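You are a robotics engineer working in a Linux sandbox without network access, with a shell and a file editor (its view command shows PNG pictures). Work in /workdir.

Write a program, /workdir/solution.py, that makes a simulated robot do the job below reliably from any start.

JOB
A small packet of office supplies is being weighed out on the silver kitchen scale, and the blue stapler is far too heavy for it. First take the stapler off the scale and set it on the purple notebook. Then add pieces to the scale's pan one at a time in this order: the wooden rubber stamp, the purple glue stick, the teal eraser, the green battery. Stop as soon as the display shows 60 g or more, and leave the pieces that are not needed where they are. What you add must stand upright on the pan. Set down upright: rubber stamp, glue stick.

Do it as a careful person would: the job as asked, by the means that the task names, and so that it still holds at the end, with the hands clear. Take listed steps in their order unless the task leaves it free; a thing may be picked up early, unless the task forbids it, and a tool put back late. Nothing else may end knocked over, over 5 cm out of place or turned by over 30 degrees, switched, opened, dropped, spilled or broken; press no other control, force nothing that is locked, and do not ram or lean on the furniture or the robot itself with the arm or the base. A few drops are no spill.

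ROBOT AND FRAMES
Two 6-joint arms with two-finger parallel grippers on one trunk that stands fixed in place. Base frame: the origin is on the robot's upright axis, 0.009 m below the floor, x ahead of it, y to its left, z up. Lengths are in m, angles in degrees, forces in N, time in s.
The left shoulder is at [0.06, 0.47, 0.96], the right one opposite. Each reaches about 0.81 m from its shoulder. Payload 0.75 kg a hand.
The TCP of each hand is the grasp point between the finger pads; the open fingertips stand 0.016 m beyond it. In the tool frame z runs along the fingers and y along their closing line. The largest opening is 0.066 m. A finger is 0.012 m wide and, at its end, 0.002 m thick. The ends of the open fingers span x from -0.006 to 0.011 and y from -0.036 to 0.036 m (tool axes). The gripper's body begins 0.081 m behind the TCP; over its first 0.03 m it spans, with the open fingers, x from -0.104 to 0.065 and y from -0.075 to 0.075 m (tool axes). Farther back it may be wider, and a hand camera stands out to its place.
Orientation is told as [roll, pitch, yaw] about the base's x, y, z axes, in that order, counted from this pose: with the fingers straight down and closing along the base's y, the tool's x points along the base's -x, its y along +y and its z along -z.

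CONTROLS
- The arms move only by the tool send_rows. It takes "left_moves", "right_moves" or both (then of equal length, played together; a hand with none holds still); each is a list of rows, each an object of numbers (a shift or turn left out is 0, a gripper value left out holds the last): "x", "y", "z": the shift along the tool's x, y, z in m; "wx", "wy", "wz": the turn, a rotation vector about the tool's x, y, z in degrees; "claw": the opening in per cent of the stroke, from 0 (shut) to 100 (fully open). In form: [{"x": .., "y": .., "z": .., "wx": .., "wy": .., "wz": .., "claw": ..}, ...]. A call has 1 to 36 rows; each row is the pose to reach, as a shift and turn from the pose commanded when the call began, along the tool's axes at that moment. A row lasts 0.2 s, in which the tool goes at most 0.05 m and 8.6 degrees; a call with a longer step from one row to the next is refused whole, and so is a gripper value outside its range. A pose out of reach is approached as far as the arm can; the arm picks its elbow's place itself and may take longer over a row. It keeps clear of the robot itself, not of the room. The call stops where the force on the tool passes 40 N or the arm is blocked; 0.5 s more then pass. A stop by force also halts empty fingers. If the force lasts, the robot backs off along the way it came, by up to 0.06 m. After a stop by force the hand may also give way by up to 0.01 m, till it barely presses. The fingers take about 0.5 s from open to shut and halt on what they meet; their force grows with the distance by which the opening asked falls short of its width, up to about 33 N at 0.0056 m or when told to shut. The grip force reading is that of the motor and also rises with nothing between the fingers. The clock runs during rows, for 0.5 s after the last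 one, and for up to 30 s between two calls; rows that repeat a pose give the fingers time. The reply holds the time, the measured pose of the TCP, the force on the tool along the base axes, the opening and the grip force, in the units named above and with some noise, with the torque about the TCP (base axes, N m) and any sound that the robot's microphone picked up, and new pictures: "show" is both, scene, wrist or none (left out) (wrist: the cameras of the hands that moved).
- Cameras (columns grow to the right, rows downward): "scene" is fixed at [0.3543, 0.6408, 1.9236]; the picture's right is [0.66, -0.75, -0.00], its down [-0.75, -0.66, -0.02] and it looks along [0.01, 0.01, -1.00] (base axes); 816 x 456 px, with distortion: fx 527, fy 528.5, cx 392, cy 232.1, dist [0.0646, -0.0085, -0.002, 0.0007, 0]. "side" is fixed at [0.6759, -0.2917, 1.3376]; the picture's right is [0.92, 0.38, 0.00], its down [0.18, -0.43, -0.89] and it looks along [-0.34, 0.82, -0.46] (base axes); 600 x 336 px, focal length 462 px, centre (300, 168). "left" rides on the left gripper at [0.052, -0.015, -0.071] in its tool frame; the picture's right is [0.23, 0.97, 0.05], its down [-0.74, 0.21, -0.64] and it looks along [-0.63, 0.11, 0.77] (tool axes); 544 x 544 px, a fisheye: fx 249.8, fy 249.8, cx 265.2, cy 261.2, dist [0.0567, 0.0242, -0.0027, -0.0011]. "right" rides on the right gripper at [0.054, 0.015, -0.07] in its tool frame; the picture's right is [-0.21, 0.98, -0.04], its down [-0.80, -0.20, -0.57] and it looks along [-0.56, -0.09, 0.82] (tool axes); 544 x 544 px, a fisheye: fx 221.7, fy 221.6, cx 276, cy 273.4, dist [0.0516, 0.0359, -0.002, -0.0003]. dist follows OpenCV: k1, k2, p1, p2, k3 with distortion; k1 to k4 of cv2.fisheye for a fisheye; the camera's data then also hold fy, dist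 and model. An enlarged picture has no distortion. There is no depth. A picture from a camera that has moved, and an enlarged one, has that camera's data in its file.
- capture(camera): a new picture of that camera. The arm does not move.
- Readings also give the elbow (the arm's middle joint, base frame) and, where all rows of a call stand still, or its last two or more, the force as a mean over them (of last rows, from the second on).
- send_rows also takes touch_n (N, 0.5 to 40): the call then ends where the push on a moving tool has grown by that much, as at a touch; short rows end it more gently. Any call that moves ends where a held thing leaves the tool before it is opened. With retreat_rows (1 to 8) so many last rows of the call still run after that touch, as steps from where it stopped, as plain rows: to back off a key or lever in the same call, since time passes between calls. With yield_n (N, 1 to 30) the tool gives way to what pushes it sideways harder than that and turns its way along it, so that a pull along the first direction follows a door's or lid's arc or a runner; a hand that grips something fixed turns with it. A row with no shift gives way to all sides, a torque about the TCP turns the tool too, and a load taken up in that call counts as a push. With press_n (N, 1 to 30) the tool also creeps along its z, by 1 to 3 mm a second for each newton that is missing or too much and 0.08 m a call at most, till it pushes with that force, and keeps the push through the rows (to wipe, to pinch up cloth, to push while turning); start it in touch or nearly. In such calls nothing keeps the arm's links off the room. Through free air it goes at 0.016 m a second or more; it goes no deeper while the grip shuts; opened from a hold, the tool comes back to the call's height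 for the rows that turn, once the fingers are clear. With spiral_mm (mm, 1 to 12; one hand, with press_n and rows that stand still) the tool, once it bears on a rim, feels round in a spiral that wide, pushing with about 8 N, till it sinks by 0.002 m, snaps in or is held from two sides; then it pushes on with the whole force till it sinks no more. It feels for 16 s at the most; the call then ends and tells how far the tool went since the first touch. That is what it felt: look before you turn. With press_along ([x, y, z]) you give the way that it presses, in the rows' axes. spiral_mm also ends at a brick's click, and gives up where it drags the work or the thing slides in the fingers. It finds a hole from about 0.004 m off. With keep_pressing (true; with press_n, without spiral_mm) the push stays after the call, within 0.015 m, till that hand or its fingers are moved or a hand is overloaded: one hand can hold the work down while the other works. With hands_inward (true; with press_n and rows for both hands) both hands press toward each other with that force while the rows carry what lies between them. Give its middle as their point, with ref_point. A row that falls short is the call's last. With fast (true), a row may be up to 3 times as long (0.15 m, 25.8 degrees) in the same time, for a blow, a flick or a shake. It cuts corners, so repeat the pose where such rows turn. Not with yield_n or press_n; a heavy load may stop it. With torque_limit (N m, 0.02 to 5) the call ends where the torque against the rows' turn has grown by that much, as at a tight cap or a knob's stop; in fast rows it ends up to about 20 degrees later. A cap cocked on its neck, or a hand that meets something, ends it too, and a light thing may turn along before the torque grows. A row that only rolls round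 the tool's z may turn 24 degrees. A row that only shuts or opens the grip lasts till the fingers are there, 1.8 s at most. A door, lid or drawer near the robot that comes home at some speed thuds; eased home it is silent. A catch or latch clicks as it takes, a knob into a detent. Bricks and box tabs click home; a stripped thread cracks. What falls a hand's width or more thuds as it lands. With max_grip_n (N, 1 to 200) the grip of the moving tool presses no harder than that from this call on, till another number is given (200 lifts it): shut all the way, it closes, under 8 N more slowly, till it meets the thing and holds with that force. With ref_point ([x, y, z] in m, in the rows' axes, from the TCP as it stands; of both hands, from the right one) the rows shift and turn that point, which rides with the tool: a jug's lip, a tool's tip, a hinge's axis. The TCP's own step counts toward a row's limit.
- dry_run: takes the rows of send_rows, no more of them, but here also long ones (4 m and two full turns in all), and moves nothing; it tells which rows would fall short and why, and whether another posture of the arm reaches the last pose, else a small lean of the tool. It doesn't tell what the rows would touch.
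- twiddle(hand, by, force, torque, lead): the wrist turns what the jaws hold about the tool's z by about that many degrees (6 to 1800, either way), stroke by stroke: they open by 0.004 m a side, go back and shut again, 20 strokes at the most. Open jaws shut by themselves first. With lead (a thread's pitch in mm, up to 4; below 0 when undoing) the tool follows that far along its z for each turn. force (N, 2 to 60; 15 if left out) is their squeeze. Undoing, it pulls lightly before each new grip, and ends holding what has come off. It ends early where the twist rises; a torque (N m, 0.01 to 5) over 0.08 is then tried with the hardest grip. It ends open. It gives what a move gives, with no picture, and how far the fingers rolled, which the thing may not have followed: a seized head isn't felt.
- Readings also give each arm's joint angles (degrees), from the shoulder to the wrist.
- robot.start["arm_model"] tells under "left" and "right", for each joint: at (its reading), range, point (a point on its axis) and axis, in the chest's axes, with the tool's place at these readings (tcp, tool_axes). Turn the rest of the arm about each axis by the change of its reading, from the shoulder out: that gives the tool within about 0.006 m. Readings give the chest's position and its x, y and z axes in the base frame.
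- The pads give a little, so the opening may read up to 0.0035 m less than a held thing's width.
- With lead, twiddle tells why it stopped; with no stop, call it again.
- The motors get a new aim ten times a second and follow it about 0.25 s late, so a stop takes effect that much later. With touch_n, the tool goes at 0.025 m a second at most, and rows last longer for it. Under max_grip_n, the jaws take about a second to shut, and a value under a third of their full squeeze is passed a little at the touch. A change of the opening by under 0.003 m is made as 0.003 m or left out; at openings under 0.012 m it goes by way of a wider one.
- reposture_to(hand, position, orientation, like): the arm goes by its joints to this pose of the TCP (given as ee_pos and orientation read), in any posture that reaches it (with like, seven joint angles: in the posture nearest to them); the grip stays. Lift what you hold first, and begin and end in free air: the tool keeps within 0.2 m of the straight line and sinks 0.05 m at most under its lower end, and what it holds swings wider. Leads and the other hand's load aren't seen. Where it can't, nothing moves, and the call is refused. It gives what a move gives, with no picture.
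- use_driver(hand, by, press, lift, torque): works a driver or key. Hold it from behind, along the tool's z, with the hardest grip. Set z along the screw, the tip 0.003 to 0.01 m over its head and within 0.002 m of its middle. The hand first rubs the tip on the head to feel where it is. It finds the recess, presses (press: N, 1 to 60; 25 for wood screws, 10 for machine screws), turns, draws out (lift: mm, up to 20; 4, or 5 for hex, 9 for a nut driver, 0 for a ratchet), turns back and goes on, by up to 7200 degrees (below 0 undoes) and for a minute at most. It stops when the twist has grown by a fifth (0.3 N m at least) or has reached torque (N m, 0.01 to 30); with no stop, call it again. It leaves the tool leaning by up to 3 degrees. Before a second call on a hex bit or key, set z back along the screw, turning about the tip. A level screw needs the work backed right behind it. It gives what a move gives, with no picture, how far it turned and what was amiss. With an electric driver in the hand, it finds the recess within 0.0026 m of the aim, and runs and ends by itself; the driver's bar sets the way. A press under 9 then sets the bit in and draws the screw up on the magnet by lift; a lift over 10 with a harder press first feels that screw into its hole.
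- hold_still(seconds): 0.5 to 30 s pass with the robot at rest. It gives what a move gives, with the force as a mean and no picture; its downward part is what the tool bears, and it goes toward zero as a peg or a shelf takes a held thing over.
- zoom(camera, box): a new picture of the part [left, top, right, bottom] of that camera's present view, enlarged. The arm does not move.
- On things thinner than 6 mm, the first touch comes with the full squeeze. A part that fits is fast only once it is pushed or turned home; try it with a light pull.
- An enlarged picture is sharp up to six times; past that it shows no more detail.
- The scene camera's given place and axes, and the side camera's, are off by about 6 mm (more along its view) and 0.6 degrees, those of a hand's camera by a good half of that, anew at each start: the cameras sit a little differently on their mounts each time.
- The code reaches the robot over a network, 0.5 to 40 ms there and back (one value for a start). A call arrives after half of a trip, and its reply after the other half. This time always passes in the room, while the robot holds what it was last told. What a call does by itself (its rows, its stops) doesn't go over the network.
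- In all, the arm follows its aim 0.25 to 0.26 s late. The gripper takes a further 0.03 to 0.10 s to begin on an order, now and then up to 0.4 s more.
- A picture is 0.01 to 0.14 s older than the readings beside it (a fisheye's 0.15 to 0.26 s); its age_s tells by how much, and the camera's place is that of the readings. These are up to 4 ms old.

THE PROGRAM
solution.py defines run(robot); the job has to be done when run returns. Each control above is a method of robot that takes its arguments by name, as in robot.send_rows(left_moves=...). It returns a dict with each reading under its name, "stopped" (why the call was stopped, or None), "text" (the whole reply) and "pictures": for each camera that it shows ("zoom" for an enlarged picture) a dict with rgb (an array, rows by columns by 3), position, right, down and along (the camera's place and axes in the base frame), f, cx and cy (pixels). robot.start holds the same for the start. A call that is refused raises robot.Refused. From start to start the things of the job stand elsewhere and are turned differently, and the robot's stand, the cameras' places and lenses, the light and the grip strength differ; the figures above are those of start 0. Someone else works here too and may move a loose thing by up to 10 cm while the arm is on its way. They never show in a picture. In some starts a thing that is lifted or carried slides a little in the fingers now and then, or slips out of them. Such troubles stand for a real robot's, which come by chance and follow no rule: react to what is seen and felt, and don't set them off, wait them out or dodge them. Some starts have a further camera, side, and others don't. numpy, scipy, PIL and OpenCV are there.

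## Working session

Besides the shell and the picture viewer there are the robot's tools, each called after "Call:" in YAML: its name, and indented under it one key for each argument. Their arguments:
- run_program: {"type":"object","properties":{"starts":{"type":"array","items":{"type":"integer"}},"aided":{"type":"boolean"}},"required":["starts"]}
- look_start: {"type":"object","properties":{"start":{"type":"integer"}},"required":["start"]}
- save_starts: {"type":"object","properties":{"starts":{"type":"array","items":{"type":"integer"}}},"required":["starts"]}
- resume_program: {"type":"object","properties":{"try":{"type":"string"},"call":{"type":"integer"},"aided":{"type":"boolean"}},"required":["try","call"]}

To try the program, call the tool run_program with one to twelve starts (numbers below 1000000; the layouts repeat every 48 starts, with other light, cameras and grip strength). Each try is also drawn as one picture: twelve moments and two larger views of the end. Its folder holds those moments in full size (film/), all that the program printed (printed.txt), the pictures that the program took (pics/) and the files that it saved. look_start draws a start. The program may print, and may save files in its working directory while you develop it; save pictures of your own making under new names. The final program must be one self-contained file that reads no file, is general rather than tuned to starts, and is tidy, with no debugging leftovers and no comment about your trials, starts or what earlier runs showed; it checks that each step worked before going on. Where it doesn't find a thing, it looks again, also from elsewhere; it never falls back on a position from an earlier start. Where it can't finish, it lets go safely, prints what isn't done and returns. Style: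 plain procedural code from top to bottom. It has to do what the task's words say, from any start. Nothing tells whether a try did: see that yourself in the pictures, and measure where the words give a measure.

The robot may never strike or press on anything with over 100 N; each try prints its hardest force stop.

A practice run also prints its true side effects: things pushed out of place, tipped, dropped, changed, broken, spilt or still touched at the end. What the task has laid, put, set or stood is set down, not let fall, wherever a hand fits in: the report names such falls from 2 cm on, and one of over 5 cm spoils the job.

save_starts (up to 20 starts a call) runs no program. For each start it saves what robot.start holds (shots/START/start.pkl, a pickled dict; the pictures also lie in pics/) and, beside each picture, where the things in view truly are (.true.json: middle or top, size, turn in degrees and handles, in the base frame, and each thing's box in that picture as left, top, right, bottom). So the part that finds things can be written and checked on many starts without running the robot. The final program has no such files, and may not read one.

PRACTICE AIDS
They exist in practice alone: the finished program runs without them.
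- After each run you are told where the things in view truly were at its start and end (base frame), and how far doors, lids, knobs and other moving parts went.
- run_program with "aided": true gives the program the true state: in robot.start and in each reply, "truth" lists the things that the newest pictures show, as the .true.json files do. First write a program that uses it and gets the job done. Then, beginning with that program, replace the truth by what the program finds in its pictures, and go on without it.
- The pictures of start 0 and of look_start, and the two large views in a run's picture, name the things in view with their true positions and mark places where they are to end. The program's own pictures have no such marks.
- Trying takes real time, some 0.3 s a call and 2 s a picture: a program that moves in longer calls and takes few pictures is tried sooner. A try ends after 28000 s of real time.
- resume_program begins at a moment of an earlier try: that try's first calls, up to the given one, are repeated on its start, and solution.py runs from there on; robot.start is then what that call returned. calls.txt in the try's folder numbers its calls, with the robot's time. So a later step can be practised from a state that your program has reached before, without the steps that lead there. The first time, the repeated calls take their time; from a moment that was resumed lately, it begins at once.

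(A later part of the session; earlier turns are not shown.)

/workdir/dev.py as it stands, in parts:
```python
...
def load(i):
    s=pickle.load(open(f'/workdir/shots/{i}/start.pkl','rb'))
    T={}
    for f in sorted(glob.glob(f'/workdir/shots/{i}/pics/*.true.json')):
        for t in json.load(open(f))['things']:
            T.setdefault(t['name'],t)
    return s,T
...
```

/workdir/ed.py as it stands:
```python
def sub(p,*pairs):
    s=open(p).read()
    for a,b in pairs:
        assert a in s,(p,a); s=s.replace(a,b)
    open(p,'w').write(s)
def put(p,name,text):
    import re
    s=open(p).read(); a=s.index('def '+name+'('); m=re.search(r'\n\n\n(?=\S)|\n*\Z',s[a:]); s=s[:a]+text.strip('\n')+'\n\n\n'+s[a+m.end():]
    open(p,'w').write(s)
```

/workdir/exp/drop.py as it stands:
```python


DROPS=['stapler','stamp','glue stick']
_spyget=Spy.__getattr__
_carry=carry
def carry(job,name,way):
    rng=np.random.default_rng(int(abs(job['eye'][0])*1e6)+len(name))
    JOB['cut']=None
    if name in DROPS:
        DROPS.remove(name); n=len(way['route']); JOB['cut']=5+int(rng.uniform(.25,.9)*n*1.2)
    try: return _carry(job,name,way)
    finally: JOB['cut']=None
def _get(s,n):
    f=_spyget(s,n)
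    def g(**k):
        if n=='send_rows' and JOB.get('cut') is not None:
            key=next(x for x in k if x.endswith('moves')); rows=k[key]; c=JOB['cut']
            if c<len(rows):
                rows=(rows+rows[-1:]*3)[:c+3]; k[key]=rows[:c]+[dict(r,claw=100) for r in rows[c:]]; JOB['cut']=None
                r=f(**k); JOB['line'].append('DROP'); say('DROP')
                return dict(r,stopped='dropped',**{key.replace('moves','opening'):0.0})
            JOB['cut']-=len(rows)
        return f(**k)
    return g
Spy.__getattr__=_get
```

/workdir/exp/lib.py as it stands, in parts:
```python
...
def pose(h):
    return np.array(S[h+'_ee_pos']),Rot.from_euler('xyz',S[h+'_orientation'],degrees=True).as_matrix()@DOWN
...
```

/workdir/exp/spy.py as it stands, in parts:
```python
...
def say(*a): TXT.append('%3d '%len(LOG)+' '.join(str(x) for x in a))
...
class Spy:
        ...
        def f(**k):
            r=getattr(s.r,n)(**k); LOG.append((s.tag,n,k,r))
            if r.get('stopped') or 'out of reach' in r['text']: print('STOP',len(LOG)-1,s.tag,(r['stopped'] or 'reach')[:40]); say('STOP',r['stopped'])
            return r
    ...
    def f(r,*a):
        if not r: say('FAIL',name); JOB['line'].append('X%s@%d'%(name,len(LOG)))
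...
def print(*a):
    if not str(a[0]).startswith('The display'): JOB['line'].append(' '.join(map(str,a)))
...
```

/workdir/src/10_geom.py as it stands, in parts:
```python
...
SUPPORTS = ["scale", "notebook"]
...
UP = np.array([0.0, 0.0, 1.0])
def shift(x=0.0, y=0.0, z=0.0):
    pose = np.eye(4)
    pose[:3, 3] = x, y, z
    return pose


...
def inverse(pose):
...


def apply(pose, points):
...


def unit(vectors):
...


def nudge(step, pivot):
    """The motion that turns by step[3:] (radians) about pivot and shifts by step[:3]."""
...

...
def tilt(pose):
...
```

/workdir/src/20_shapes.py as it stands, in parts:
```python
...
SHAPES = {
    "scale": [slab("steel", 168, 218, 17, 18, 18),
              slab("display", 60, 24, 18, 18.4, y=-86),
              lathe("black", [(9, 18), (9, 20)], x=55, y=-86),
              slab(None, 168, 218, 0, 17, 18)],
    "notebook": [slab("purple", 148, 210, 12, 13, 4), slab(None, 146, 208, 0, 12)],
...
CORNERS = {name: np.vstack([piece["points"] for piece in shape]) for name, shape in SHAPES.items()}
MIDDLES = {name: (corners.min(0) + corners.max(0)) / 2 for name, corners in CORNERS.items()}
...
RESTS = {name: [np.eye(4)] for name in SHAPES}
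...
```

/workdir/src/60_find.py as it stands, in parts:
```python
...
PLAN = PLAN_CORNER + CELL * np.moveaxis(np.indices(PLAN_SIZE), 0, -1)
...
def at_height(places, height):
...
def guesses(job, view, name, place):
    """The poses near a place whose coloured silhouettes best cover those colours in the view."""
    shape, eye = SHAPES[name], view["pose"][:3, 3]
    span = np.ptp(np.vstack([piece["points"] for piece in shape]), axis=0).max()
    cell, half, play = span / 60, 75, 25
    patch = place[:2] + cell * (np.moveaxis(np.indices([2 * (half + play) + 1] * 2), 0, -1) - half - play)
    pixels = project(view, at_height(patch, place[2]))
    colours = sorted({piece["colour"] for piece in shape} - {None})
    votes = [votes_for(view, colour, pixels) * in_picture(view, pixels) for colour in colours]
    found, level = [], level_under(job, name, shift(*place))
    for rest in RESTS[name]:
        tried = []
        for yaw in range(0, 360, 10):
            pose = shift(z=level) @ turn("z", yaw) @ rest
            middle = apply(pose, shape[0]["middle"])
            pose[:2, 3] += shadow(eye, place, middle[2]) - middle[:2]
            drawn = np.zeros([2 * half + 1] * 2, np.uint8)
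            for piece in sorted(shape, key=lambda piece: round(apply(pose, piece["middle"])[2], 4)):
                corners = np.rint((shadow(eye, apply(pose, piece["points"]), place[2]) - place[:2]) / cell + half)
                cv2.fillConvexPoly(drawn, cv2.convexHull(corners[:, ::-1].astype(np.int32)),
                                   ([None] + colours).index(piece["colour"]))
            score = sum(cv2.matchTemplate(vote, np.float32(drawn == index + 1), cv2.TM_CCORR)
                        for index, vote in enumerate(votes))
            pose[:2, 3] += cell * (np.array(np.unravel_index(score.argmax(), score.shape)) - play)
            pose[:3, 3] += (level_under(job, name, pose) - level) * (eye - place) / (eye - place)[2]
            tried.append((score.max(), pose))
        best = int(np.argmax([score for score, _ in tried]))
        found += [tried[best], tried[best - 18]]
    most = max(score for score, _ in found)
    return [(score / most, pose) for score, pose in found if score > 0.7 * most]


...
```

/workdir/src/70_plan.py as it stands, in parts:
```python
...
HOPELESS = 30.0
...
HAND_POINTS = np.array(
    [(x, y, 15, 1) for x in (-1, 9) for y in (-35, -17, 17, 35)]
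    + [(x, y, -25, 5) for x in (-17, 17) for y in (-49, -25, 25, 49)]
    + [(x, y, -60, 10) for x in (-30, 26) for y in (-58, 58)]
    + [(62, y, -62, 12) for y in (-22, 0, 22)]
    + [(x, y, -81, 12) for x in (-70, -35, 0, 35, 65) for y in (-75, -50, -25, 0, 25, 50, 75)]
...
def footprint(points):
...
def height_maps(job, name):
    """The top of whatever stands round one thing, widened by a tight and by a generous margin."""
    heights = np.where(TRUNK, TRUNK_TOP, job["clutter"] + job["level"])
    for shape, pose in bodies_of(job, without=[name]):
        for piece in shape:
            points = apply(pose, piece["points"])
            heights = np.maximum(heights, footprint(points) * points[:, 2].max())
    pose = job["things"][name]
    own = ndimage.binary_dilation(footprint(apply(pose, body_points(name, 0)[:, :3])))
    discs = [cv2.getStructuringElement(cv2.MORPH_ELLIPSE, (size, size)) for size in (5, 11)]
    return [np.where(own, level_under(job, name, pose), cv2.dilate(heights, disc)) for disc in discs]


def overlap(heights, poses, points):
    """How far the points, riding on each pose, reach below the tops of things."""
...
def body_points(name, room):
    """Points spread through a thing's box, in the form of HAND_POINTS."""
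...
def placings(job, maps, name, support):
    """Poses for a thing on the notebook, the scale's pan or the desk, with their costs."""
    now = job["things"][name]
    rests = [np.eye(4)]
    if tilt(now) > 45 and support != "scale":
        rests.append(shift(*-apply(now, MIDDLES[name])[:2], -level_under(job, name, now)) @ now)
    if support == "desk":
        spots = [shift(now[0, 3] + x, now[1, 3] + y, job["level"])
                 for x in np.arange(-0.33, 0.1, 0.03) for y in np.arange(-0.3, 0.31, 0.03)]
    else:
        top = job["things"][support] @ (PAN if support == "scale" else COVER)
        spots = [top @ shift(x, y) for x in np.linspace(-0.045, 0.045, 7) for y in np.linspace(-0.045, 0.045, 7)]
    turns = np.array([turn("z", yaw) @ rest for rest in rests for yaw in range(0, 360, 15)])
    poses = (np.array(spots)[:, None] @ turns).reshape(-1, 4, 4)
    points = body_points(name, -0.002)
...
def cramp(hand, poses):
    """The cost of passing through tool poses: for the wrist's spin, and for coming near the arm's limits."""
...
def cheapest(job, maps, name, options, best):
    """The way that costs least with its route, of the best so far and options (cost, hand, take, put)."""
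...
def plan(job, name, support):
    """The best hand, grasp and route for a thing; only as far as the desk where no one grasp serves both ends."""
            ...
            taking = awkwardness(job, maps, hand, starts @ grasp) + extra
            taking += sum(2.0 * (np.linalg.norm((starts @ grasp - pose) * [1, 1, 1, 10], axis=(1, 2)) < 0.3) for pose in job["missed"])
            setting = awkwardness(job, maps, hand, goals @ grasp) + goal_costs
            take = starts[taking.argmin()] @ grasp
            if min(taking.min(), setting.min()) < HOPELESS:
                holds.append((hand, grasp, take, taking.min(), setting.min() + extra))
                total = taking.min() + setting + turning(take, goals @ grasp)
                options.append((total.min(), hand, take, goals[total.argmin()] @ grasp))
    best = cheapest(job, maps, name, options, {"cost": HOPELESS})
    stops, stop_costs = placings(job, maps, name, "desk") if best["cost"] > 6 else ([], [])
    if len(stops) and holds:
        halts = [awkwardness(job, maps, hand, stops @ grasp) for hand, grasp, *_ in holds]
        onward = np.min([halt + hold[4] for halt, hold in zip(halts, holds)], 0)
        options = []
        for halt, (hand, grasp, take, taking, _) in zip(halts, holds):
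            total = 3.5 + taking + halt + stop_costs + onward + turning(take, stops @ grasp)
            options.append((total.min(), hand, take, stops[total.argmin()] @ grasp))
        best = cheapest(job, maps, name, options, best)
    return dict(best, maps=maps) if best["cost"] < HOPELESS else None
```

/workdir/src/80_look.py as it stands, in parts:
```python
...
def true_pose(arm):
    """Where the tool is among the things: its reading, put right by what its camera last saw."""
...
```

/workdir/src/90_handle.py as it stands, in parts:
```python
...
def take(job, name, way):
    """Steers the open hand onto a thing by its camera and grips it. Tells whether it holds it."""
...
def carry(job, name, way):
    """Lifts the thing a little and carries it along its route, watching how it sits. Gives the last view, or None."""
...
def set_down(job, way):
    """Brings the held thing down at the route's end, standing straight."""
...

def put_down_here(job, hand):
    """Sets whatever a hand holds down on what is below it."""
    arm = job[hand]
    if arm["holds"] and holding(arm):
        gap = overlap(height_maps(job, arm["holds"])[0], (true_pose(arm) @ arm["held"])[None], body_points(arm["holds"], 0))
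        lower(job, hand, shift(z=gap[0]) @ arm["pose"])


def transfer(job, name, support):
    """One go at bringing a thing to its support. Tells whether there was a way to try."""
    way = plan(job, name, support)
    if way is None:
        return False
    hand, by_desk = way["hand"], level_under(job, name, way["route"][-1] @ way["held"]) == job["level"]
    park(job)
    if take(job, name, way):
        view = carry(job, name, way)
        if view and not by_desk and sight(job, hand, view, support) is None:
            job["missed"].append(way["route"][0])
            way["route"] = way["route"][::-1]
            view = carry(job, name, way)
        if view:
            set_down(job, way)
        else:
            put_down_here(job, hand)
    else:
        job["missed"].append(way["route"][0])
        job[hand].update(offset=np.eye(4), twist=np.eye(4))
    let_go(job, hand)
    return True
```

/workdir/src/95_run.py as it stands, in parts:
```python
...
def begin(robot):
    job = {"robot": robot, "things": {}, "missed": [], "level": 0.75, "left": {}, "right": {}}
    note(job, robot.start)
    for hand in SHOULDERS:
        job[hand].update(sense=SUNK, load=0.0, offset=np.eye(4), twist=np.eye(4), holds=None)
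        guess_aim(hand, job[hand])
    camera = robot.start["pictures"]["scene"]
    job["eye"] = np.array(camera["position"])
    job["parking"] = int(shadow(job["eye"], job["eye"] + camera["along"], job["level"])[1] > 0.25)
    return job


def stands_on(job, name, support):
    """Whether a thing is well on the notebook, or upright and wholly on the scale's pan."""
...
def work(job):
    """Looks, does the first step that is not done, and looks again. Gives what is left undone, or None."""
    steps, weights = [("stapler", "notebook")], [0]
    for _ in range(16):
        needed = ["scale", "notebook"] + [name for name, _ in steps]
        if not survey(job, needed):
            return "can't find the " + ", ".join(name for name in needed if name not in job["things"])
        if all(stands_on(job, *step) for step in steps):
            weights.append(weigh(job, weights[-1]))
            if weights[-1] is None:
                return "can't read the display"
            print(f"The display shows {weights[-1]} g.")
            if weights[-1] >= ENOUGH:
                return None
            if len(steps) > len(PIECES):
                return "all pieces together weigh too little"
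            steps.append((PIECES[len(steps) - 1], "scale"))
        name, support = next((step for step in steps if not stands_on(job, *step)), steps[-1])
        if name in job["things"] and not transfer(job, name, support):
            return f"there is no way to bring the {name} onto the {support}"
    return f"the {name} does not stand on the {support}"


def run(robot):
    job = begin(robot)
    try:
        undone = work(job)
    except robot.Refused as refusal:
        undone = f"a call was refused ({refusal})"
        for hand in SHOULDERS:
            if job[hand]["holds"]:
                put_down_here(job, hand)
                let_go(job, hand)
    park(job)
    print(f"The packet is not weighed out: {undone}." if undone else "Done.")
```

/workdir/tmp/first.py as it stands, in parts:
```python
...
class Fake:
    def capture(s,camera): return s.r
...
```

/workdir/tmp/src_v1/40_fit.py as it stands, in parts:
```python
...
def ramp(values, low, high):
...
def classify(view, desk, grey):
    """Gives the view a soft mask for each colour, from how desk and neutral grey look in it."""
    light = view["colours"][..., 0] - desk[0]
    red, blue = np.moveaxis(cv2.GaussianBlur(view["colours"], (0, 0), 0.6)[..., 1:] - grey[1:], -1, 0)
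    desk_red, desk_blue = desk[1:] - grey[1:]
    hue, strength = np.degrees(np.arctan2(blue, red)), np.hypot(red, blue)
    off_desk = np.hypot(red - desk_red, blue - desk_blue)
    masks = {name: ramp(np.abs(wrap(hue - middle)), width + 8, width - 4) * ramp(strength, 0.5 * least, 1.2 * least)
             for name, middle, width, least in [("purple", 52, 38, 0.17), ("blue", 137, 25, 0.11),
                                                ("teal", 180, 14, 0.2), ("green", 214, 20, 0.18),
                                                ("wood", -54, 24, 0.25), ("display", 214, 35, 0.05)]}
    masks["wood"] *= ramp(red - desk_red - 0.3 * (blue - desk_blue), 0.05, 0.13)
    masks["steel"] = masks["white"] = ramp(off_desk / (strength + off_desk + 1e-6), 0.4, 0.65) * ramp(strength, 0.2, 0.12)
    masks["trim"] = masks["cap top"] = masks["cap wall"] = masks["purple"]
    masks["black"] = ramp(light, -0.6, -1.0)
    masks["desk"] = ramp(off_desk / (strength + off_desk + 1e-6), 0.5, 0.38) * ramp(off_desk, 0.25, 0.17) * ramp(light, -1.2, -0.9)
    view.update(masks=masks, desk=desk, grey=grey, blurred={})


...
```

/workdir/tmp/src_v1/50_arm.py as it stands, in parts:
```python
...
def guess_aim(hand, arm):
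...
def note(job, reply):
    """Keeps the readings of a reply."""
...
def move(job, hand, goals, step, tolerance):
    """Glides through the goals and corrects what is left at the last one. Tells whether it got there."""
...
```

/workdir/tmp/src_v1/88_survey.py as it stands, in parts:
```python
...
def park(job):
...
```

View /workdir/tmp/a.png

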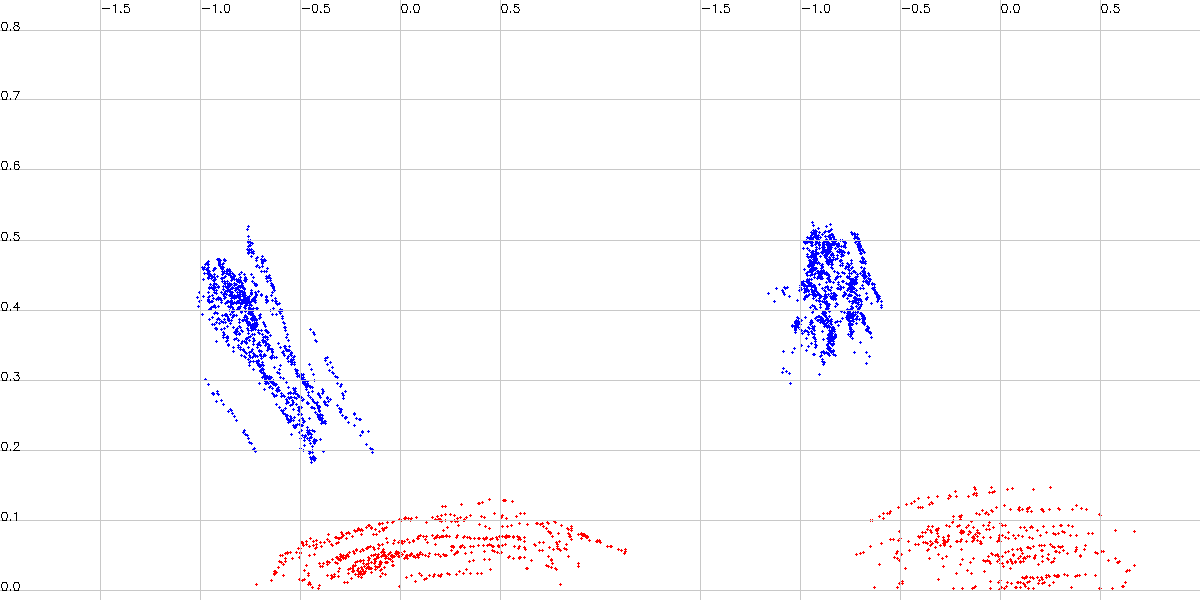

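```bash
cd /workdir && python - <<'E'
from ed import *
sub('src/40_fit.py',('''    masks["steel"] =''','''    masks["blue"] *= ramp(strength - 0.1 * light, 0.16, 0.22)
    masks["steel"] ='''))
put('src/60_find.py','level_under','''
def level_under(job, name, points):
    """The height of the top that a thing would rest on at each of the points."""
    levels = np.full(points.shape[:-1], job["level"])
    for support in SUPPORTS:
        if name not in SUPPORTS and support in job["things"]:
            size = SHAPES[support][0]["points"].max(0)
            over = (np.abs(apply(inverse(job["things"][support]), points)[..., :2]) < size[:2]).all(-1)
            levels = np.where(over, job["level"] + size[2], levels)
    return levels


def settled(job, name, pose, level, eye):
    """A pose guessed on one level, moved along the line of sight and sloped to rest on the tops and edges below it."""
    middle = apply(pose, MIDDLES[name])
    along = max((pose[:3, :3] * np.ptp(CORNERS[name], axis=0)).T * [1, 1, 0], key=np.linalg.norm)
    length = np.linalg.norm(along)
    steps = np.linspace(-0.45, 0.45, 21) * length * (length > 0.07)
    slopes = np.linspace(-0.3, 0.3, 31)
    tops = level_under(job, name, middle + np.outer(steps, unit(along)))
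    heights = (tops - np.outer(slopes, steps)).max(1) + 1e-6 * np.abs(slopes)
    rise = (heights.min() - level) * (eye - middle) / (eye - middle)[2]
    return nudge(np.r_[rise, slopes[heights.argmin()] * np.cross(unit(along), UP)], middle) @ pose
''')
sub('src/60_find.py',
('level_under(job, name, shift(*place))','level_under(job, name, place)'),
('''            pose[:3, 3] += (level_under(job, name, pose) - level) * (eye - place) / (eye - place)[2]
''',''),
('return [(score / most, pose) for score, pose in found','return [(score / most, settled(job, name, pose, level, eye)) for score, pose in found'))
sub('src/70_plan.py',
('''    pose = job["things"][name]
    own = ndimage.binary_dilation(footprint(apply(pose, body_points(name, 0)[:, :3])))
''','''    own = ndimage.binary_dilation(footprint(apply(job["things"][name], body_points(name, 0)[:, :3])))
    ground = level_under(job, name, at_height(PLAN, job["level"]))
'''),
('np.where(own, level_under(job, name, pose), cv2','np.where(own, ground, cv2'),
('''    rests = [np.eye(4)]
    if tilt(now) > 45 and support != "scale":
        rests.append(shift(*-apply(now, MIDDLES[name])[:2], -level_under(job, name, now)) @ now)
''','''    rests = [np.eye(4)]
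    if tilt(now) > 45 and support != "scale":
        rests.append(max(RESTS[name], key=lambda rest: rest[2, :3] @ now[2, :3]))
'''))
sub('src/90_handle.py',
('''    hand, by_desk = way["hand"], level_under(job, name, way["route"][-1] @ way["held"]) == job["level"]
    park(job)
    if take(job, name, way):
        view = carry(job, name, way)
        if view and not by_desk and sight''','''    hand, job["fallen"] = way["hand"], None
    park(job)
    if take(job, name, way):
        view = carry(job, name, way)
        if view and way["direct"] and sight'''),
('''        else:
            put_down_here(job, hand)
''','''        else:
            job["fallen"] = name
            put_down_here(job, hand)
'''))
sub('src/70_plan.py',
('''    best = cheapest(job, maps, name, options, {"cost": HOPELESS})
''','''    best = direct = cheapest(job, maps, name, options, {"cost": HOPELESS})
'''),
('dict(best, maps=maps)','dict(best, maps=maps, direct=best is direct)'))
E
grep -n "level_under" src/*.py
```

```text
src/60_find.py:28:def level_under(job, name, points):
src/60_find.py:46:    tops = level_under(job, name, middle + np.outer(steps, unit(along)))
src/60_find.py:90:    found, level = [], level_under(job, name, place)
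src/70_plan.py:54:    ground = level_under(job, name, at_height(PLAN, job["level"]))
```

```bash
cd /workdir && python - <<'E'
from ed import *
sub('src/90_handle.py',
('''    way = plan(job, name, support)
    if way is None:
        return False
    hand, job["fallen"] = way["hand"], None
''','''    way, job["fallen"] = plan(job, name, support), None
    if way is None:
        return False
    hand = way["hand"]
'''))
sub('src/95_run.py',
('"missed": [], ','"missed": [], "fallen": None, '),
('needed = ["scale", "notebook"] +','needed = SUPPORTS +'),
('''        if all(stands_on(job, *step) for step in steps):
''','''        to_do = [step for step in steps if step[0] == job["fallen"] or not stands_on(job, *step)]
        if not to_do:
'''),
('''        name, support = next((step for step in steps if not stands_on(job, *step)), steps[-1])
        if name in job["things"] and not transfer(job, name, support):
''','''        name, support = to_do[0] if to_do else steps[-1]
        if name in job["things"] and not transfer(job, name, support) and not stands_on(job, name, support):
'''))
sub('exp/drop.py',
('''                rows=(rows+rows[-1:]*3)[:c+3];''','''                if TOPPLE:
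                    k[key]=rows[:c+1]; JOB['cut']=None; job=JOB['job']; h=key.split('_')[0]; arm=job[h]; note(job,f(**k)); guess_aim(h,arm)
                    Q=true_pose(arm)@arm['held']; P=arm['pose']; axis=Q[:3,1] if arm['holds']=='stapler' or (arm['holds']=='stamp' and c%2) else Q[:3,0]
                    G=[nudge(np.r_[0,0,.012,sg*axis*(1.15 if c%2 and arm['holds']=='stamp' else .9)],P[:3,3])@P for sg in(-1,1)]
                    move(job,h,[min(G,key=lambda g:cramp(h,np.array([P,g]))+99*max(0,overlap(height_maps(job,arm['holds'])[0],g[None],HAND_POINTS)[0]))],.014,.02)
                    r=f(**{key:[{'claw':100}]*3}); JOB['line'].append('TOPPLE'); say('DROP')
                    return dict(r,stopped='dropped',**{key.replace('moves','opening'):0.0})
                rows=(rows+rows[-1:]*3)[:c+3];'''),
("    JOB['cut']=None\n    if name","    JOB['cut']=None; JOB['job']=job\n    if name"),
("DROPS=[","TOPPLE=True\nDROPS=["))
E
./mk.sh "exp/spy.py exp/drop.py"; python -c "exec(open('tmp/rematch.py').read())" stapler '01[345]_*'; python -c "exec(open('tmp/relook.py').read())" '01[234]_*' 0.6
```

```text
013_start124 7:90 | 32:57L |
013_start125 7:81 | 41:98 | 83:94 | 118:95 |
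013_start126 7:100 | 46:94 | 90:95 | 133:94 |
013_start127 7:99 | 24:100 | 59:73 | 99:79 | 139:74 |
013_start128 7:99 | 46:95 | 92:92 | 133:92 |
013_start129 7:94 | 53:64 | 100:59 | 139:66 |
013_start130 7:98 | 23:91 | 58:98 | 98:93 | 135:92 |
013_start131 7:86 | 44:60 | 84:64 | 124:60 |
014_start124 7:90 | 32:96 | 50:94 | 85:82 | 126:77 | 161:80 |
015_start132 7:89 | 36:93 | 72:90 | 99:90 | 135:90 | 176:93 |
015_start133 7:93 | 23:86 24:75 25:0L | 40:84 41:75 42:87 | 69:59 | 108:64 | 135:60 |
015_start134 7:97 | 38:89 | 73:92 | 109:91 | 139:88 | 183:83 |
015_start135 8:98 | 36:83 | 67:98 | 97:98 | 141:99 | 165:99 |
205 [0.838 0.889 0.889] 121:97 glue  0.55 0.66 0.73 | 121:99 glue  0.57 0.74 0.80 | 124:17 stapl 0.65 0.55 0.55 | 127:16 stapl 0.58 0.79 0.79 | 127:18 stapl 0.35 0.18 0.18 | 127:106 glue  0.50 0.65 0.68 | 127:108 glue  0.60 0.76 0.80 | 130:17 stapl 0.35 0.07 0.07 | 130:33 stapl 0.69 0.51 0.51 | 130:109 glue  0.60 0.70 0.72 | 124:17 stapl 0.62 0.55 0.55 | 124:42 stapl 0.50 0.70 0.70 | 124:60 stapl 0.52 0.40 0.40
```

Call:
run_program:
  starts: [136,137,138,139]

```text
start 136: the program ran to its end; ended at 299 s after 252 calls; force stops 0; side effects: battery was pushed out of place; picture: runs/016_start136/film.png
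truly, at the start (base frame, m): stapler middle [0.512, 0.044, 0.789], turned -97.0 degrees; notebook middle [0.4, 0.267, 0.762], turned 1.0 degrees; rubber stamp middle [0.286, 0.069, 0.794], turned -58.0 degrees; kitchen scale pan top [0.512, 0.044, 0.773], turned -97.0 degrees; glue stick middle [0.391, -0.234, 0.804], turned 91.0 degrees; eraser middle [0.306, -0.011, 0.761], turned -123.0 degrees; kitchen scale tare button middle [0.402, 0.001, 0.775], slid to -0.0 (shut 0.0, open 0.002); stapler arm middle [0.505, 0.045, 0.812], turned to -0.0 degrees (shut 0.0, open 6.0); battery middle [0.457, -0.089, 0.762], turned -103.0 degrees; punch pins middle [0.515, -0.208, 0.797], slid to -0.0 (shut 0.0, open 0.008); punch lever middle [0.548, -0.203, 0.821], turned to -0.0 degrees (shut 0.0, open 30.0); kitchen scale middle [0.494, 0.046, 0.764], turned -97.0 degrees; hole punch middle [0.539, -0.204, 0.779], turned -80.0 degrees; clear key middle [0.641, -0.178, 0.771], slid to -0.0 (shut 0.0, open 0.002); zero key middle [0.645, -0.204, 0.771], slid to -0.0 (shut 0.0, open 0.002); equals key middle [0.649, -0.231, 0.771], slid to -0.0 (shut 0.0, open 0.002)
truly, at the end (base frame, m): stapler middle [0.402, 0.269, 0.785], turned -29.0 degrees; notebook middle [0.4, 0.267, 0.762], turned 1.0 degrees; rubber stamp middle [0.528, 0.068, 0.812], turned 84.0 degrees; kitchen scale pan top [0.512, 0.044, 0.773], turned -97.0 degrees; glue stick middle [0.47, 0.055, 0.822], turned 117.0 degrees; stapler arm middle [0.399, 0.263, 0.807], turned to -0.0 degrees (shut 0.0, open 6.0); document middle [0.563, 0.557, 0.757], its own corners [[0.432, 0.683, 0.756], [0.401, 0.476, 0.758], [0.695, 0.431, 0.756], [0.726, 0.639, 0.758]], 100% lying open; document middle [0.595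, 0.592, 0.757], its own corners [[0.465, 0.719, 0.757], [0.432, 0.511, 0.756], [0.725, 0.465, 0.756], [0.758, 0.672, 0.762]], 100% lying open; punch lever middle [0.548, -0.203, 0.821], turned to -0.0 degrees (shut 0.0, open 30.0)
truly, parts that move: kitchen scale tare button slides from 0 (shut) to 2 (open) mm: -0 at the start, -0 to -0 on the way, -0 at the end; stapler arm turns from 0 (shut) to 6 (open) degrees: -0 at the start, -0 to -0 on the way, -0 at the end; punch pins slides from 0 (shut) to 8 (open) mm: -0 at the start, -0 to -0 on the way, -0 at the end; punch lever turns from 0 (shut) to 30 (open) degrees: -0 at the start, -0 to -0 on the way, -0 at the end; clear key slides from 0 (shut) to 2 (open) mm: -0 at the start, -0 to -0 on the way, -0 at the end; zero key slides from 0 (shut) to 2 (open) mm: -0 at the start, -0 to -0 on the way, -0 at the end; equals key slides from 0 (shut) to 2 (open) mm: -0 at the start, -0 to -0 on the way, -0 at the end; one key slides from 0 (shut) to 2 (open) mm: -0 at the start, -0 to -0 on the way, -0 at the end
stapl l3 STOP 26 carry reach TOPPLE Xcarry@28 stapl l2 g0 =0 | stamp l3 TOPPLE Xcarry@93 stamp l12 g-0 stamp l7 g4 =45 | glue  r5 TOPPLE Xcarry@199 glue  r17 s18/16 g0 =85 | Done.

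start 137: the program ran to its end; ended at 298 s after 247 calls; force stops 0; side effects: none; picture: runs/016_start137/film.png
truly, at the start (base frame, m): stapler middle [0.508, 0.054, 0.788], turned -82.0 degrees; notebook middle [0.366, 0.277, 0.761], turned 5.0 degrees; rubber stamp middle [0.245, 0.037, 0.793], turned -155.0 degrees; kitchen scale pan top [0.508, 0.054, 0.772], turned -82.0 degrees; glue stick middle [0.346, -0.158, 0.803], turned -46.0 degrees; stapler arm middle [0.501, 0.053, 0.811], turned to -0.0 degrees (shut 0.0, open 6.0); eraser middle [0.285, -0.072, 0.76], turned -105.0 degrees; kitchen scale middle [0.49, 0.051, 0.763], turned -82.0 degrees; kitchen scale tare button middle [0.413, -0.016, 0.773], slid to -0.0 (shut 0.0, open 0.002); battery middle [0.465, -0.11, 0.761], turned -137.0 degrees; punch lever middle [0.536, -0.205, 0.82], turned to -0.0 degrees (shut 0.0, open 30.0); hole punch middle [0.527, -0.209, 0.778], turned -67.0 degrees; document middle [0.629, 0.478, 0.756], its own corners [[0.448, 0.5, 0.755], [0.548, 0.315, 0.757], [0.809, 0.456, 0.758], [0.71, 0.64, 0.758]], 100% lying open; document middle [0.653, 0.462, 0.756], its own corners [[0.473, 0.483, 0.757], [0.573, 0.299, 0.756], [0.834, 0.44, 0.759], [0.733, 0.625, 0.757]], 100% lying open; document middle [0.522, 0.567, 0.755], its own corners [[0.384, 0.686, 0.754], [0.364, 0.477, 0.756], [0.659, 0.448, 0.754], [0.68, 0.657, 0.756]], 100% lying open
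truly, at the end (base frame, m): stapler middle [0.372, 0.277, 0.783], turned -25.0 degrees; notebook middle [0.366, 0.277, 0.761], turned 5.0 degrees; rubber stamp middle [0.521, 0.083, 0.811], turned 8.0 degrees; kitchen scale pan top [0.508, 0.053, 0.772], turned -82.0 degrees; glue stick middle [0.486, 0.019, 0.821], turned 123.0 degrees; stapler arm middle [0.369, 0.271, 0.806], turned to -0.0 degrees (shut 0.0, open 6.0); document middle [0.522, 0.567, 0.755], its own corners [[0.384, 0.686, 0.754], [0.364, 0.477, 0.756], [0.659, 0.448, 0.754], [0.68, 0.657, 0.756]], 100% lying open; document middle [0.552, 0.603, 0.755], its own corners [[0.415, 0.724, 0.756], [0.393, 0.515, 0.754], [0.688, 0.483, 0.755], [0.71, 0.692, 0.76]], 100% lying open; punch pins middle [0.505, -0.218, 0.796], slid to -0.0 (shut 0.0, open 0.008); punch lever middle [0.536, -0.205, 0.82], turned to -0.0 degrees (shut 0.0, open 30.0); document middle [0.572, 0.679, 0.755], its own corners [[0.428, 0.79, 0.756], [0.419, 0.58, 0.754], [0.716, 0.568, 0.755], [0.724, 0.778, 0.761]], 100% lying open
truly, parts that move: stapler arm turns from 0 (shut) to 6 (open) degrees: -0 at the start, -0 to -0 on the way, -0 at the end; kitchen scale tare button slides from 0 (shut) to 2 (open) mm: -0 at the start, -0 to -0 on the way, -0 at the end; punch lever turns from 0 (shut) to 30 (open) degrees: -0 at the start, -0 to -0 on the way, -0 at the end; silver clip jaw turns from 0 (shut) to 30 (open) degrees: -0 at the start, -0 to -0 on the way, -0 at the end; clear key slides from 0 (shut) to 2 (open) mm: -0 at the start, -0 to -0 on the way, -0 at the end; one key slides from 0 (shut) to 2 (open) mm: -0 at the start, -0 to -0 on the way, -0 at the end; punch pins slides from 0 (shut) to 8 (open) mm: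 -0 at the start, -0 to -0 on the way, -0 at the end; zero key slides from 0 (shut) to 2 (open) mm: -0 at the start, -0 to -0 on the way, -0 at the end
stapl l3 STOP 28 carry reach TOPPLE Xcarry@30 stapl l2 g-7 =0 | stamp l3 TOPPLE Xcarry@99 stamp l6 g-1 =45 | glue  r4 TOPPLE Xcarry@173 glue  r15 Xtake@194 glue  l15 s8/3 s7/1 s9/7 g2 =85 | Done.

start 138: the program ran to its end; ended at 271 s after 250 calls; force stops 0; side effects: none; picture: runs/016_start138/film.png
truly, at the start (base frame, m): stapler middle [0.506, 0.033, 0.777], turned -108.0 degrees; notebook middle [0.417, 0.27, 0.75], turned -2.0 degrees; rubber stamp middle [0.283, 0.175, 0.782], turned 174.0 degrees; kitchen scale pan top [0.506, 0.033, 0.761], turned -108.0 degrees; glue stick middle [0.323, -0.114, 0.792], turned -157.0 degrees; kitchen scale tare button middle [0.391, 0.012, 0.762], slid to -0.0 (shut 0.0, open 0.002); eraser middle [0.302, -0.055, 0.749], turned -135.0 degrees; stapler arm middle [0.5, 0.035, 0.8], turned to -0.0 degrees (shut 0.0, open 6.0); battery middle [0.449, -0.123, 0.75], turned -89.0 degrees; punch lever middle [0.481, -0.221, 0.809], turned to -0.0 degrees (shut 0.0, open 30.0); punch pins middle [0.448, -0.218, 0.785], slid to -0.0 (shut 0.0, open 0.008); kitchen scale middle [0.489, 0.039, 0.752], turned -108.0 degrees; hole punch middle [0.472, -0.22, 0.767], turned -95.0 degrees; clear key middle [0.589, -0.219, 0.759], slid to -0.0 (shut 0.0, open 0.002); zero key middle [0.592, -0.246, 0.759], slid to -0.0 (shut 0.0, open 0.002); one key middle [0.614, -0.216, 0.759], slid to -0.0 (shut 0.0, open 0.002)
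truly, at the end (base frame, m): stapler middle [0.42, 0.268, 0.772], turned -151.0 degrees; notebook middle [0.417, 0.27, 0.75], turned -2.0 degrees; rubber stamp middle [0.53, 0.055, 0.8], turned -166.0 degrees; kitchen scale pan top [0.506, 0.033, 0.761], turned -108.0 degrees; glue stick middle [0.461, 0.032, 0.81], turned 166.0 degrees; stapler arm middle [0.416, 0.274, 0.795], turned to -0.0 degrees (shut 0.0, open 6.0); punch lever middle [0.481, -0.221, 0.809], turned to -0.0 degrees (shut 0.0, open 30.0); punch pins middle [0.448, -0.218, 0.785], slid to -0.0 (shut 0.0, open 0.008); document middle [0.581, 0.548, 0.744], its own corners [[0.454, 0.678, 0.743], [0.416, 0.471, 0.746], [0.708, 0.417, 0.744], [0.746, 0.624, 0.746]], 100% lying open; hole punch middle [0.472, -0.22, 0.767], turned -95.0 degrees
truly, parts that move: kitchen scale tare button slides from 0 (shut) to 2 (open) mm: -0 at the start, -0 to -0 on the way, -0 at the end; stapler arm turns from 0 (shut) to 6 (open) degrees: -0 at the start, -0 to -0 on the way, -0 at the end; punch lever turns from 0 (shut) to 30 (open) degrees: -0 at the start, -0 to -0 on the way, -0 at the end; punch pins slides from 0 (shut) to 8 (open) mm: -0 at the start, -0 to -0 on the way, -0 at the end; clear key slides from 0 (shut) to 2 (open) mm: -0 at the start, -0 to -0 on the way, -0 at the end; zero key slides from 0 (shut) to 2 (open) mm: -0 at the start, -0 to -0 on the way, -0 at the end; one key slides from 0 (shut) to 2 (open) mm: -0 at the start, -0 to -0 on the way, -0 at the end; four key slides from 0 (shut) to 2 (open) mm: -0 at the start, -0 to -0 on the way, -0 at the end
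stapl l4 s4/1 TOPPLE Xcarry@32 stapl l1 s23/1 g2 =0 | stamp l4 TOPPLE Xcarry@112 stamp l3 g1 =45 | glue  l3 STOP 181 carry reach TOPPLE Xcarry@183 glue  l8 g2 =85 | Done.

start 139: the program ran to its end; ended at 318 s after 278 calls; force stops 0; side effects: glue stick tipped; glue stick was dropped, not set down; picture: runs/016_start139/film.png
truly, at the start (base frame, m): stapler middle [0.507, -0.028, 0.789], turned -85.0 degrees; notebook middle [0.434, 0.202, 0.761], turned -6.0 degrees; rubber stamp middle [0.251, 0.0, 0.794], turned -159.0 degrees; kitchen scale pan top [0.507, -0.028, 0.773], turned -85.0 degrees; glue stick middle [0.385, -0.238, 0.803], turned -84.0 degrees; punch lever middle [0.475, -0.311, 0.82], turned to -0.0 degrees (shut 0.0, open 30.0); battery middle [0.44, -0.203, 0.762], turned -99.0 degrees; kitchen scale tare button middle [0.408, -0.092, 0.774], slid to -0.0 (shut 0.0, open 0.002); eraser middle [0.277, -0.093, 0.761], turned -79.0 degrees; stapler arm middle [0.5, -0.028, 0.812], turned to -0.0 degrees (shut 0.0, open 6.0); hole punch middle [0.466, -0.308, 0.778], turned -110.0 degrees; kitchen scale middle [0.489, -0.029, 0.764], turned -85.0 degrees; clear key middle [0.591, -0.279, 0.77], slid to -0.0 (shut 0.0, open 0.002); zero key middle [0.594, -0.306, 0.77], slid to -0.0 (shut 0.0, open 0.002); one key middle [0.616, -0.276, 0.77], slid to -0.0 (shut 0.0, open 0.002); equals key middle [0.597, -0.332, 0.77], slid to -0.0 (shut 0.0, open 0.002)
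truly, at the end (base frame, m): stapler middle [0.438, 0.202, 0.784], turned -36.0 degrees; notebook middle [0.434, 0.202, 0.761], turned -6.0 degrees; rubber stamp middle [0.522, 0.006, 0.812], turned 156.0 degrees; kitchen scale pan top [0.507, -0.028, 0.773], turned -85.0 degrees; glue stick middle [0.734, -0.134, 0.767], turned -166.0 degrees; punch lever middle [0.475, -0.311, 0.82], turned to -0.0 degrees (shut 0.0, open 30.0); hole punch middle [0.466, -0.308, 0.778], turned -110.0 degrees; battery middle [0.439, -0.207, 0.762], turned 81.0 degrees; plus key middle [0.6, -0.359, 0.77], slid to -0.0 (shut 0.0, open 0.002); equals key middle [0.597, -0.332, 0.77], slid to -0.0 (shut 0.0, open 0.002); stapler arm middle [0.434, 0.196, 0.807], turned to -0.0 degrees (shut 0.0, open 6.0); zero key middle [0.594, -0.306, 0.77], slid to -0.0 (shut 0.0, open 0.002); minus key middle [0.626, -0.356, 0.77], slid to -0.0 (shut 0.0, open 0.002); clear key middle [0.591, -0.279, 0.77], slid to -0.0 (shut 0.0, open 0.002)
truly, parts that move: punch lever turns from 0 (shut) to 30 (open) degrees: -0 at the start, -0 to -0 on the way, -0 at the end; kitchen scale tare button slides from 0 (shut) to 2 (open) mm: -0 at the start, -0 to -0 on the way, -0 at the end; stapler arm turns from 0 (shut) to 6 (open) degrees: -0 at the start, -0 to -0 on the way, -0 at the end; clear key slides from 0 (shut) to 2 (open) mm: -0 at the start, -0 to -0 on the way, -0 at the end; zero key slides from 0 (shut) to 2 (open) mm: -0 at the start, -0 to -0 on the way, -0 at the end; one key slides from 0 (shut) to 2 (open) mm: -0 at the start, -0 to -0 on the way, -0 at the end; equals key slides from 0 (shut) to 2 (open) mm: -0 at the start, -0 to -0 on the way, -0 at the end; plus key slides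 from 0 (shut) to 2 (open) mm: -0 at the start, -0 to -0 on the way, -0 at the end
stapl l6 s3/3 TOPPLE Xcarry@30 stapl l1 g3 =0 | stamp l5 TOPPLE Xcarry@96 stamp r8 s12/12 g-1 stamp r9 g-2 stamp r8 g1 stamp r8 g2 =45 | glue  r3 TOPPLE Xcarry@267 glue  None The packet is not weighed out: there is no way to bring the glue stick onto the scale.
```

```bash
cd /workdir && for s in 136 137 138 139; do echo == $s; grep -E "survey|PLAN|FAIL|DROP|lowered" runs/016_start$s/trace.txt | sed -E 's/survey True L[0-9.]+ //; s/scale\[[^]]*\] noteb\[[^]]*\]//; s/erase\[[^]]*\]//; s/sl[0-9]+ ne[0-9]+ //; s/(es|bt)[0-9]+ //g; s/ +/ /g' | cut -c1-140; done
```

```text
== 136
 12 sl46 sp95 sm99 ge97 stapl[520 55] stamp[293 79] glue [ 400 -225] batte[490 -84]L
 12 PLAN stapler left c3.3 lean 43 to [410 276 760]
 28 DROP
 28 FAIL carry
 39 sp87 sm100 ge95 stapl[470 121] stamp[293 79] glue [ 399 -225] batte[442 -73]L
 39 PLAN stapler left c1.8 lean 0 to [410 276 760]
 62 lowered gap 0.4
 73 sp98 sm100 ge96 stapl[409 280] stamp[293 79] glue [ 399 -225] batte[444 -74]L
 74 PLAN stamp left c2.9 lean 20 to [523 85 765]
 93 DROP
 93 FAIL carry
105 sp93 sm0 sm91 ge97 stapl[409 281] stamp[298 98]L glue [ 399 -225] batte[443 -74]L
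105 PLAN stamp left c12.2 lean 10 to [293 98 763]
133 lowered gap -0.2
146 sp96 sm88 ge94 stapl[409 281] stamp[295 97]L glue [ 399 -225] batte[444 -74]L
146 PLAN stamp left c7.0 lean 30 to [538 83 765]
171 lowered gap 3.5
182 sp98 sm78 ge95 stapl[409 281] stamp[536 79] glue [ 399 -225] batte[490 -84]L
183 PLAN glue stick right c4.6 lean 40 to [487 29 765]
199 DROP
199 FAIL carry
211 sp95 sm80 ge98 stapl[409 281] stamp[535 79] glue [ 485 -114]L batte[490 -84]L
211 PLAN glue stick right c16.6 lean 20 to [473 45 765]
239 lowered gap 0.2
252 sp96 sm76 ge98 stapl[409 281] stamp[535 79] glue [478 65] batte[541 -44]L
== 137
 12 sl23 sp92 sm100 ge97 stapl[510 51] stamp[246 33] glue [ 349 -162] batte[ 485 -133]L
 12 PLAN stapler left c3.4 lean 35 to [370 275 771]
 30 DROP
 30 FAIL carry
 41 sp58 sm100 ge97 stapl[453 147] stamp[246 33] glue [ 349 -162] batte[ 485 -133]L
 41 PLAN stapler left c1.7 lean 8 to [370 274 771]
 67 lowered gap -6.6
 78 sp97 sm100 ge98 stapl[373 274] stamp[246 33] glue [ 349 -162] batte[ 486 -134]L
 79 PLAN stamp left c3.5 lean 20 to [521 82 776]
 99 DROP
 99 FAIL carry
110 sp98 sm77 ge97 stapl[373 274] stamp[446 24]L glue [ 349 -162] batte[ 485 -133]L
110 PLAN stamp left c6.0 lean 30 to [521 82 776]
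142 lowered gap -1.4
154 sp97 sm95 ge97 stapl[373 274] stamp[524 81] glue [ 349 -162] batte[ 486 -135]L
155 PLAN glue stick right c3.8 lean 30 to [485 16 776]
173 DROP
173 FAIL carry
185 sp98 sm93 ge0 ge99 stapl[373 274] stamp[524 81] glue [ 334 -132]L batte[ 485 -133]L
185 PLAN glue stick right c14.5 lean 30 to [500 18 776]
194 FAIL take
205 sp98 sm93 ge98 stapl[373 274] stamp[524 81] glue [ 335 -132]L batte[ 486 -134]L
205 PLAN glue stick left c14.9 lean 30 to [485 16 776]
235 lowered gap 1.6
247 sp96 sm96 ge98 stapl[373 274] stamp[524 81] glue [489 16] batte[451 -97]L
== 138
 13 sp100 sm100 ge98 stapl[508 31] stamp[285 174] glue [ 324 -116] batte[ 426 -125]L
 13 PLAN stapler left c3.5 lean 25 to [423 268 745]
 32 DROP
 32 FAIL carry
 45 sp94 sm100 ge99 stapl[449 124] stamp[285 173] glue [ 324 -116] batte[ 426 -125]L
 45 PLAN stapler left c1.1 lean 15 to [422 268 745]
 74 lowered gap 1.9
 88 sp71 sm100 ge99 stapl[422 267] stamp[285 173] glue [ 324 -116] batte[ 426 -125]L
 89 PLAN stamp left c4.5 lean 30 to [532 55 750]
112 DROP
112 FAIL carry
126 sp67 sm86 ge99 stapl[422 267] stamp[454 77] glue [ 324 -116] batte[ 426 -125]L
126 PLAN stamp left c2.6 lean 30 to [532 55 750]
149 lowered gap 1.0
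163 sp69 sm93 ge99 stapl[422 267] stamp[532 53] glue [ 324 -116] batte[ 475 -125]L
164 PLAN glue stick left c3.0 lean 30 to [470 11 750]
183 DROP
183 FAIL carry
199 sp72 sm90 ge0 ge64 stapl[422 267] stamp[532 53] glue [505 106]L batte[ 426 -125]L
199 PLAN glue stick left c8.1 lean 40 to [461 30 750]
236 lowered gap 1.5
250 sp68 sm86 ge99 stapl[422 267] stamp[532 53] glue [463 29] batte[ 426 -125]L
== 139
 12 sp96 sm97 ge55 ge95 stapl[512 -27] stamp[256 0] glue [ 392 -238] batte[ 471 -206]L
 12 PLAN stapler left c6.5 lean 50 to [441 201 772]
 30 DROP
 30 FAIL carry
 41 sp93 sm98 ge95 stapl[439 155] stamp[256 0] glue [ 391 -239] batte[ 422 -199]L
 41 PLAN stapler left c0.8 lean 0 to [441 201 772]
 64 lowered gap 2.7
 75 sp86 sm98 ge96 stapl[442 202] stamp[256 0] glue [ 391 -238] batte[ 471 -206]L
 76 PLAN stamp left c4.8 lean 40 to [525 3 777]
 96 DROP
 96 FAIL carry
109 sp86 sm0 sm83 ge95 stapl[442 201] stamp[314 92]L glue [ 392 -238] batte[ 471 -206]L
109 PLAN stamp right c8.4 lean 20 to [314 67 775]
132 lowered gap -0.7
144 sp86 sm83 ge97 stapl[443 202] stamp[320 68]L glue [ 392 -238] batte[ 471 -206]L
144 PLAN stamp right c9.0 lean 20 to [329 72 775]
166 lowered gap -1.8
177 sp86 sm85 ge96 stapl[442 202] stamp[335 74]L glue [ 391 -238] batte[ 422 -199]L
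177 PLAN stamp right c8.4 lean 20 to [305 49 775]
199 lowered gap 1.5
211 sp82 sm86 ge96 stapl[442 202] stamp[307 52]L glue [ 391 -238] batte[ 471 -206]L
211 PLAN stamp right c8.0 lean 40 to [525 3 777]
241 lowered gap 2.3
252 sp84 sm85 ge96 stapl[442 202] stamp[527 7] glue [ 391 -238] batte[ 471 -206]L
253 PLAN glue stick right c3.3 lean 30 to [500 -59 777]
267 DROP
267 FAIL carry
279 sp83 sm84 ge0 ge91 stapl[442 202] stamp[527 7] glue [ 753 -179]L batte[ 421 -203]L
279 PLAN glue stick None
```

View /workdir/runs/016_start139/film.png

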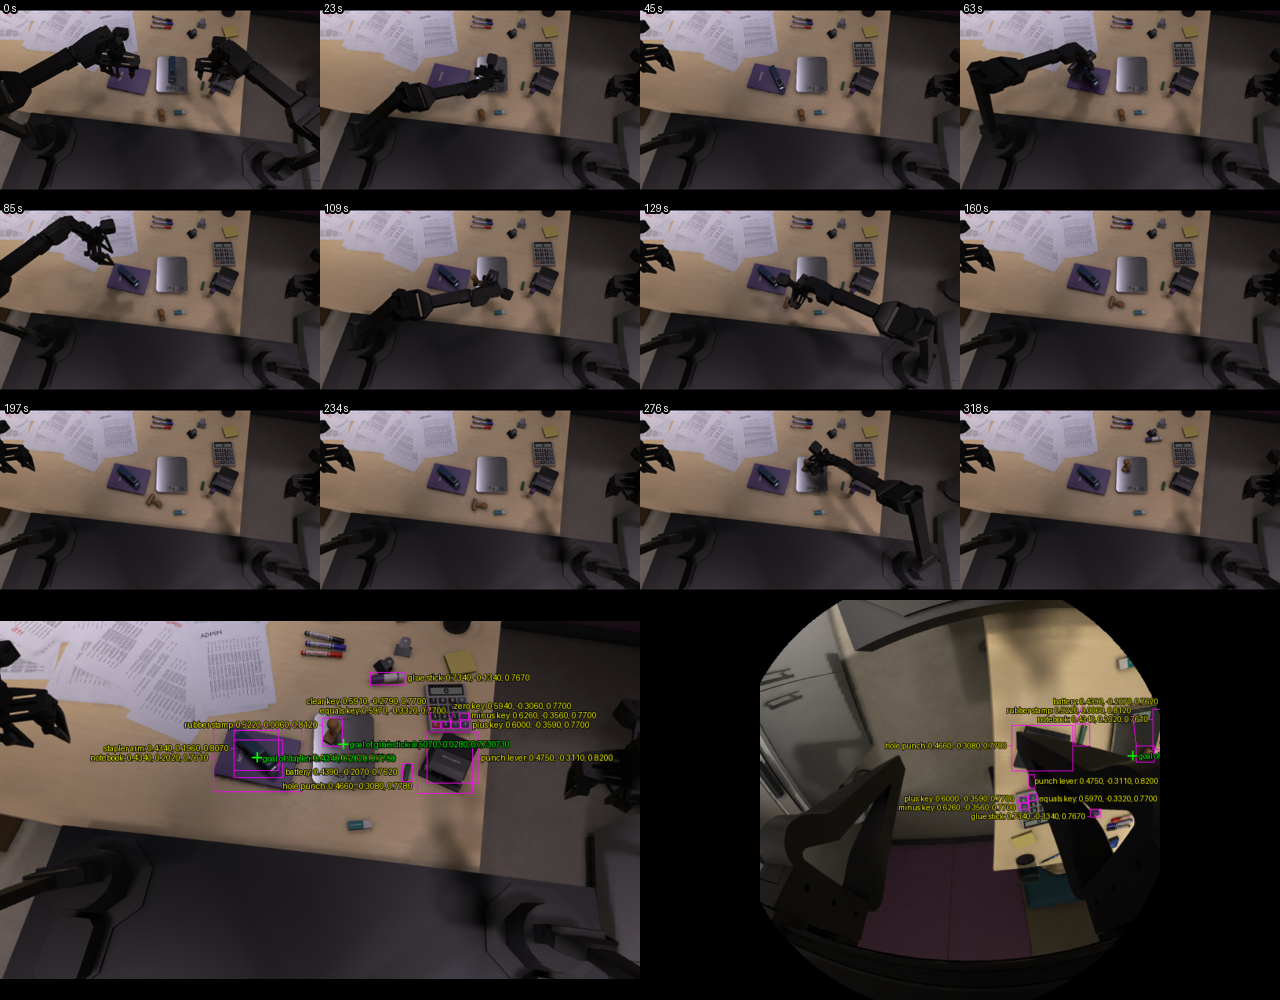

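```bash
cd /workdir && python - <<'E'
import pickle
L=pickle.load(open('/workdir/runs/013_start124/log.pkl','rb'))
print([ (L[i][1],list(L[i][3])[:6]) for i in (27,28,29)])
from ed import *
sub('src/70_plan.py',
('total = 3.5 + taking + halt','total = 3.5 * (1 + job["halted"].count(name)) + taking + halt'))
sub('src/90_handle.py',
('''        if view:
            set_down(job, way)
''','''        if view:
            set_down(job, way)
            job["halted"] += [] if way["direct"] else [name]
'''))
sub('src/95_run.py',('"missed": [], ','"missed": [], "halted": [], '))
sub('exp/spy.py',("def run(robot):\n","def run(robot):\n    if 'scene' not in (robot.start.get('pictures') or {}): robot.start['pictures']=robot.capture(camera='scene')['pictures']\n"))
E
./mk.sh exp/spy.py
```

```text
[('send_rows', ['stopped', 'text', 'clock', 'left_ee_pos', 'left_orientation', 'left_contact_force']), ('capture', ['stopped', 'text', 'taken', 'pictures']), ('zoom', ['stopped', 'text', '2.49 times; it has an f, cx and cy of its own', 'pictures', 'match'])]
```

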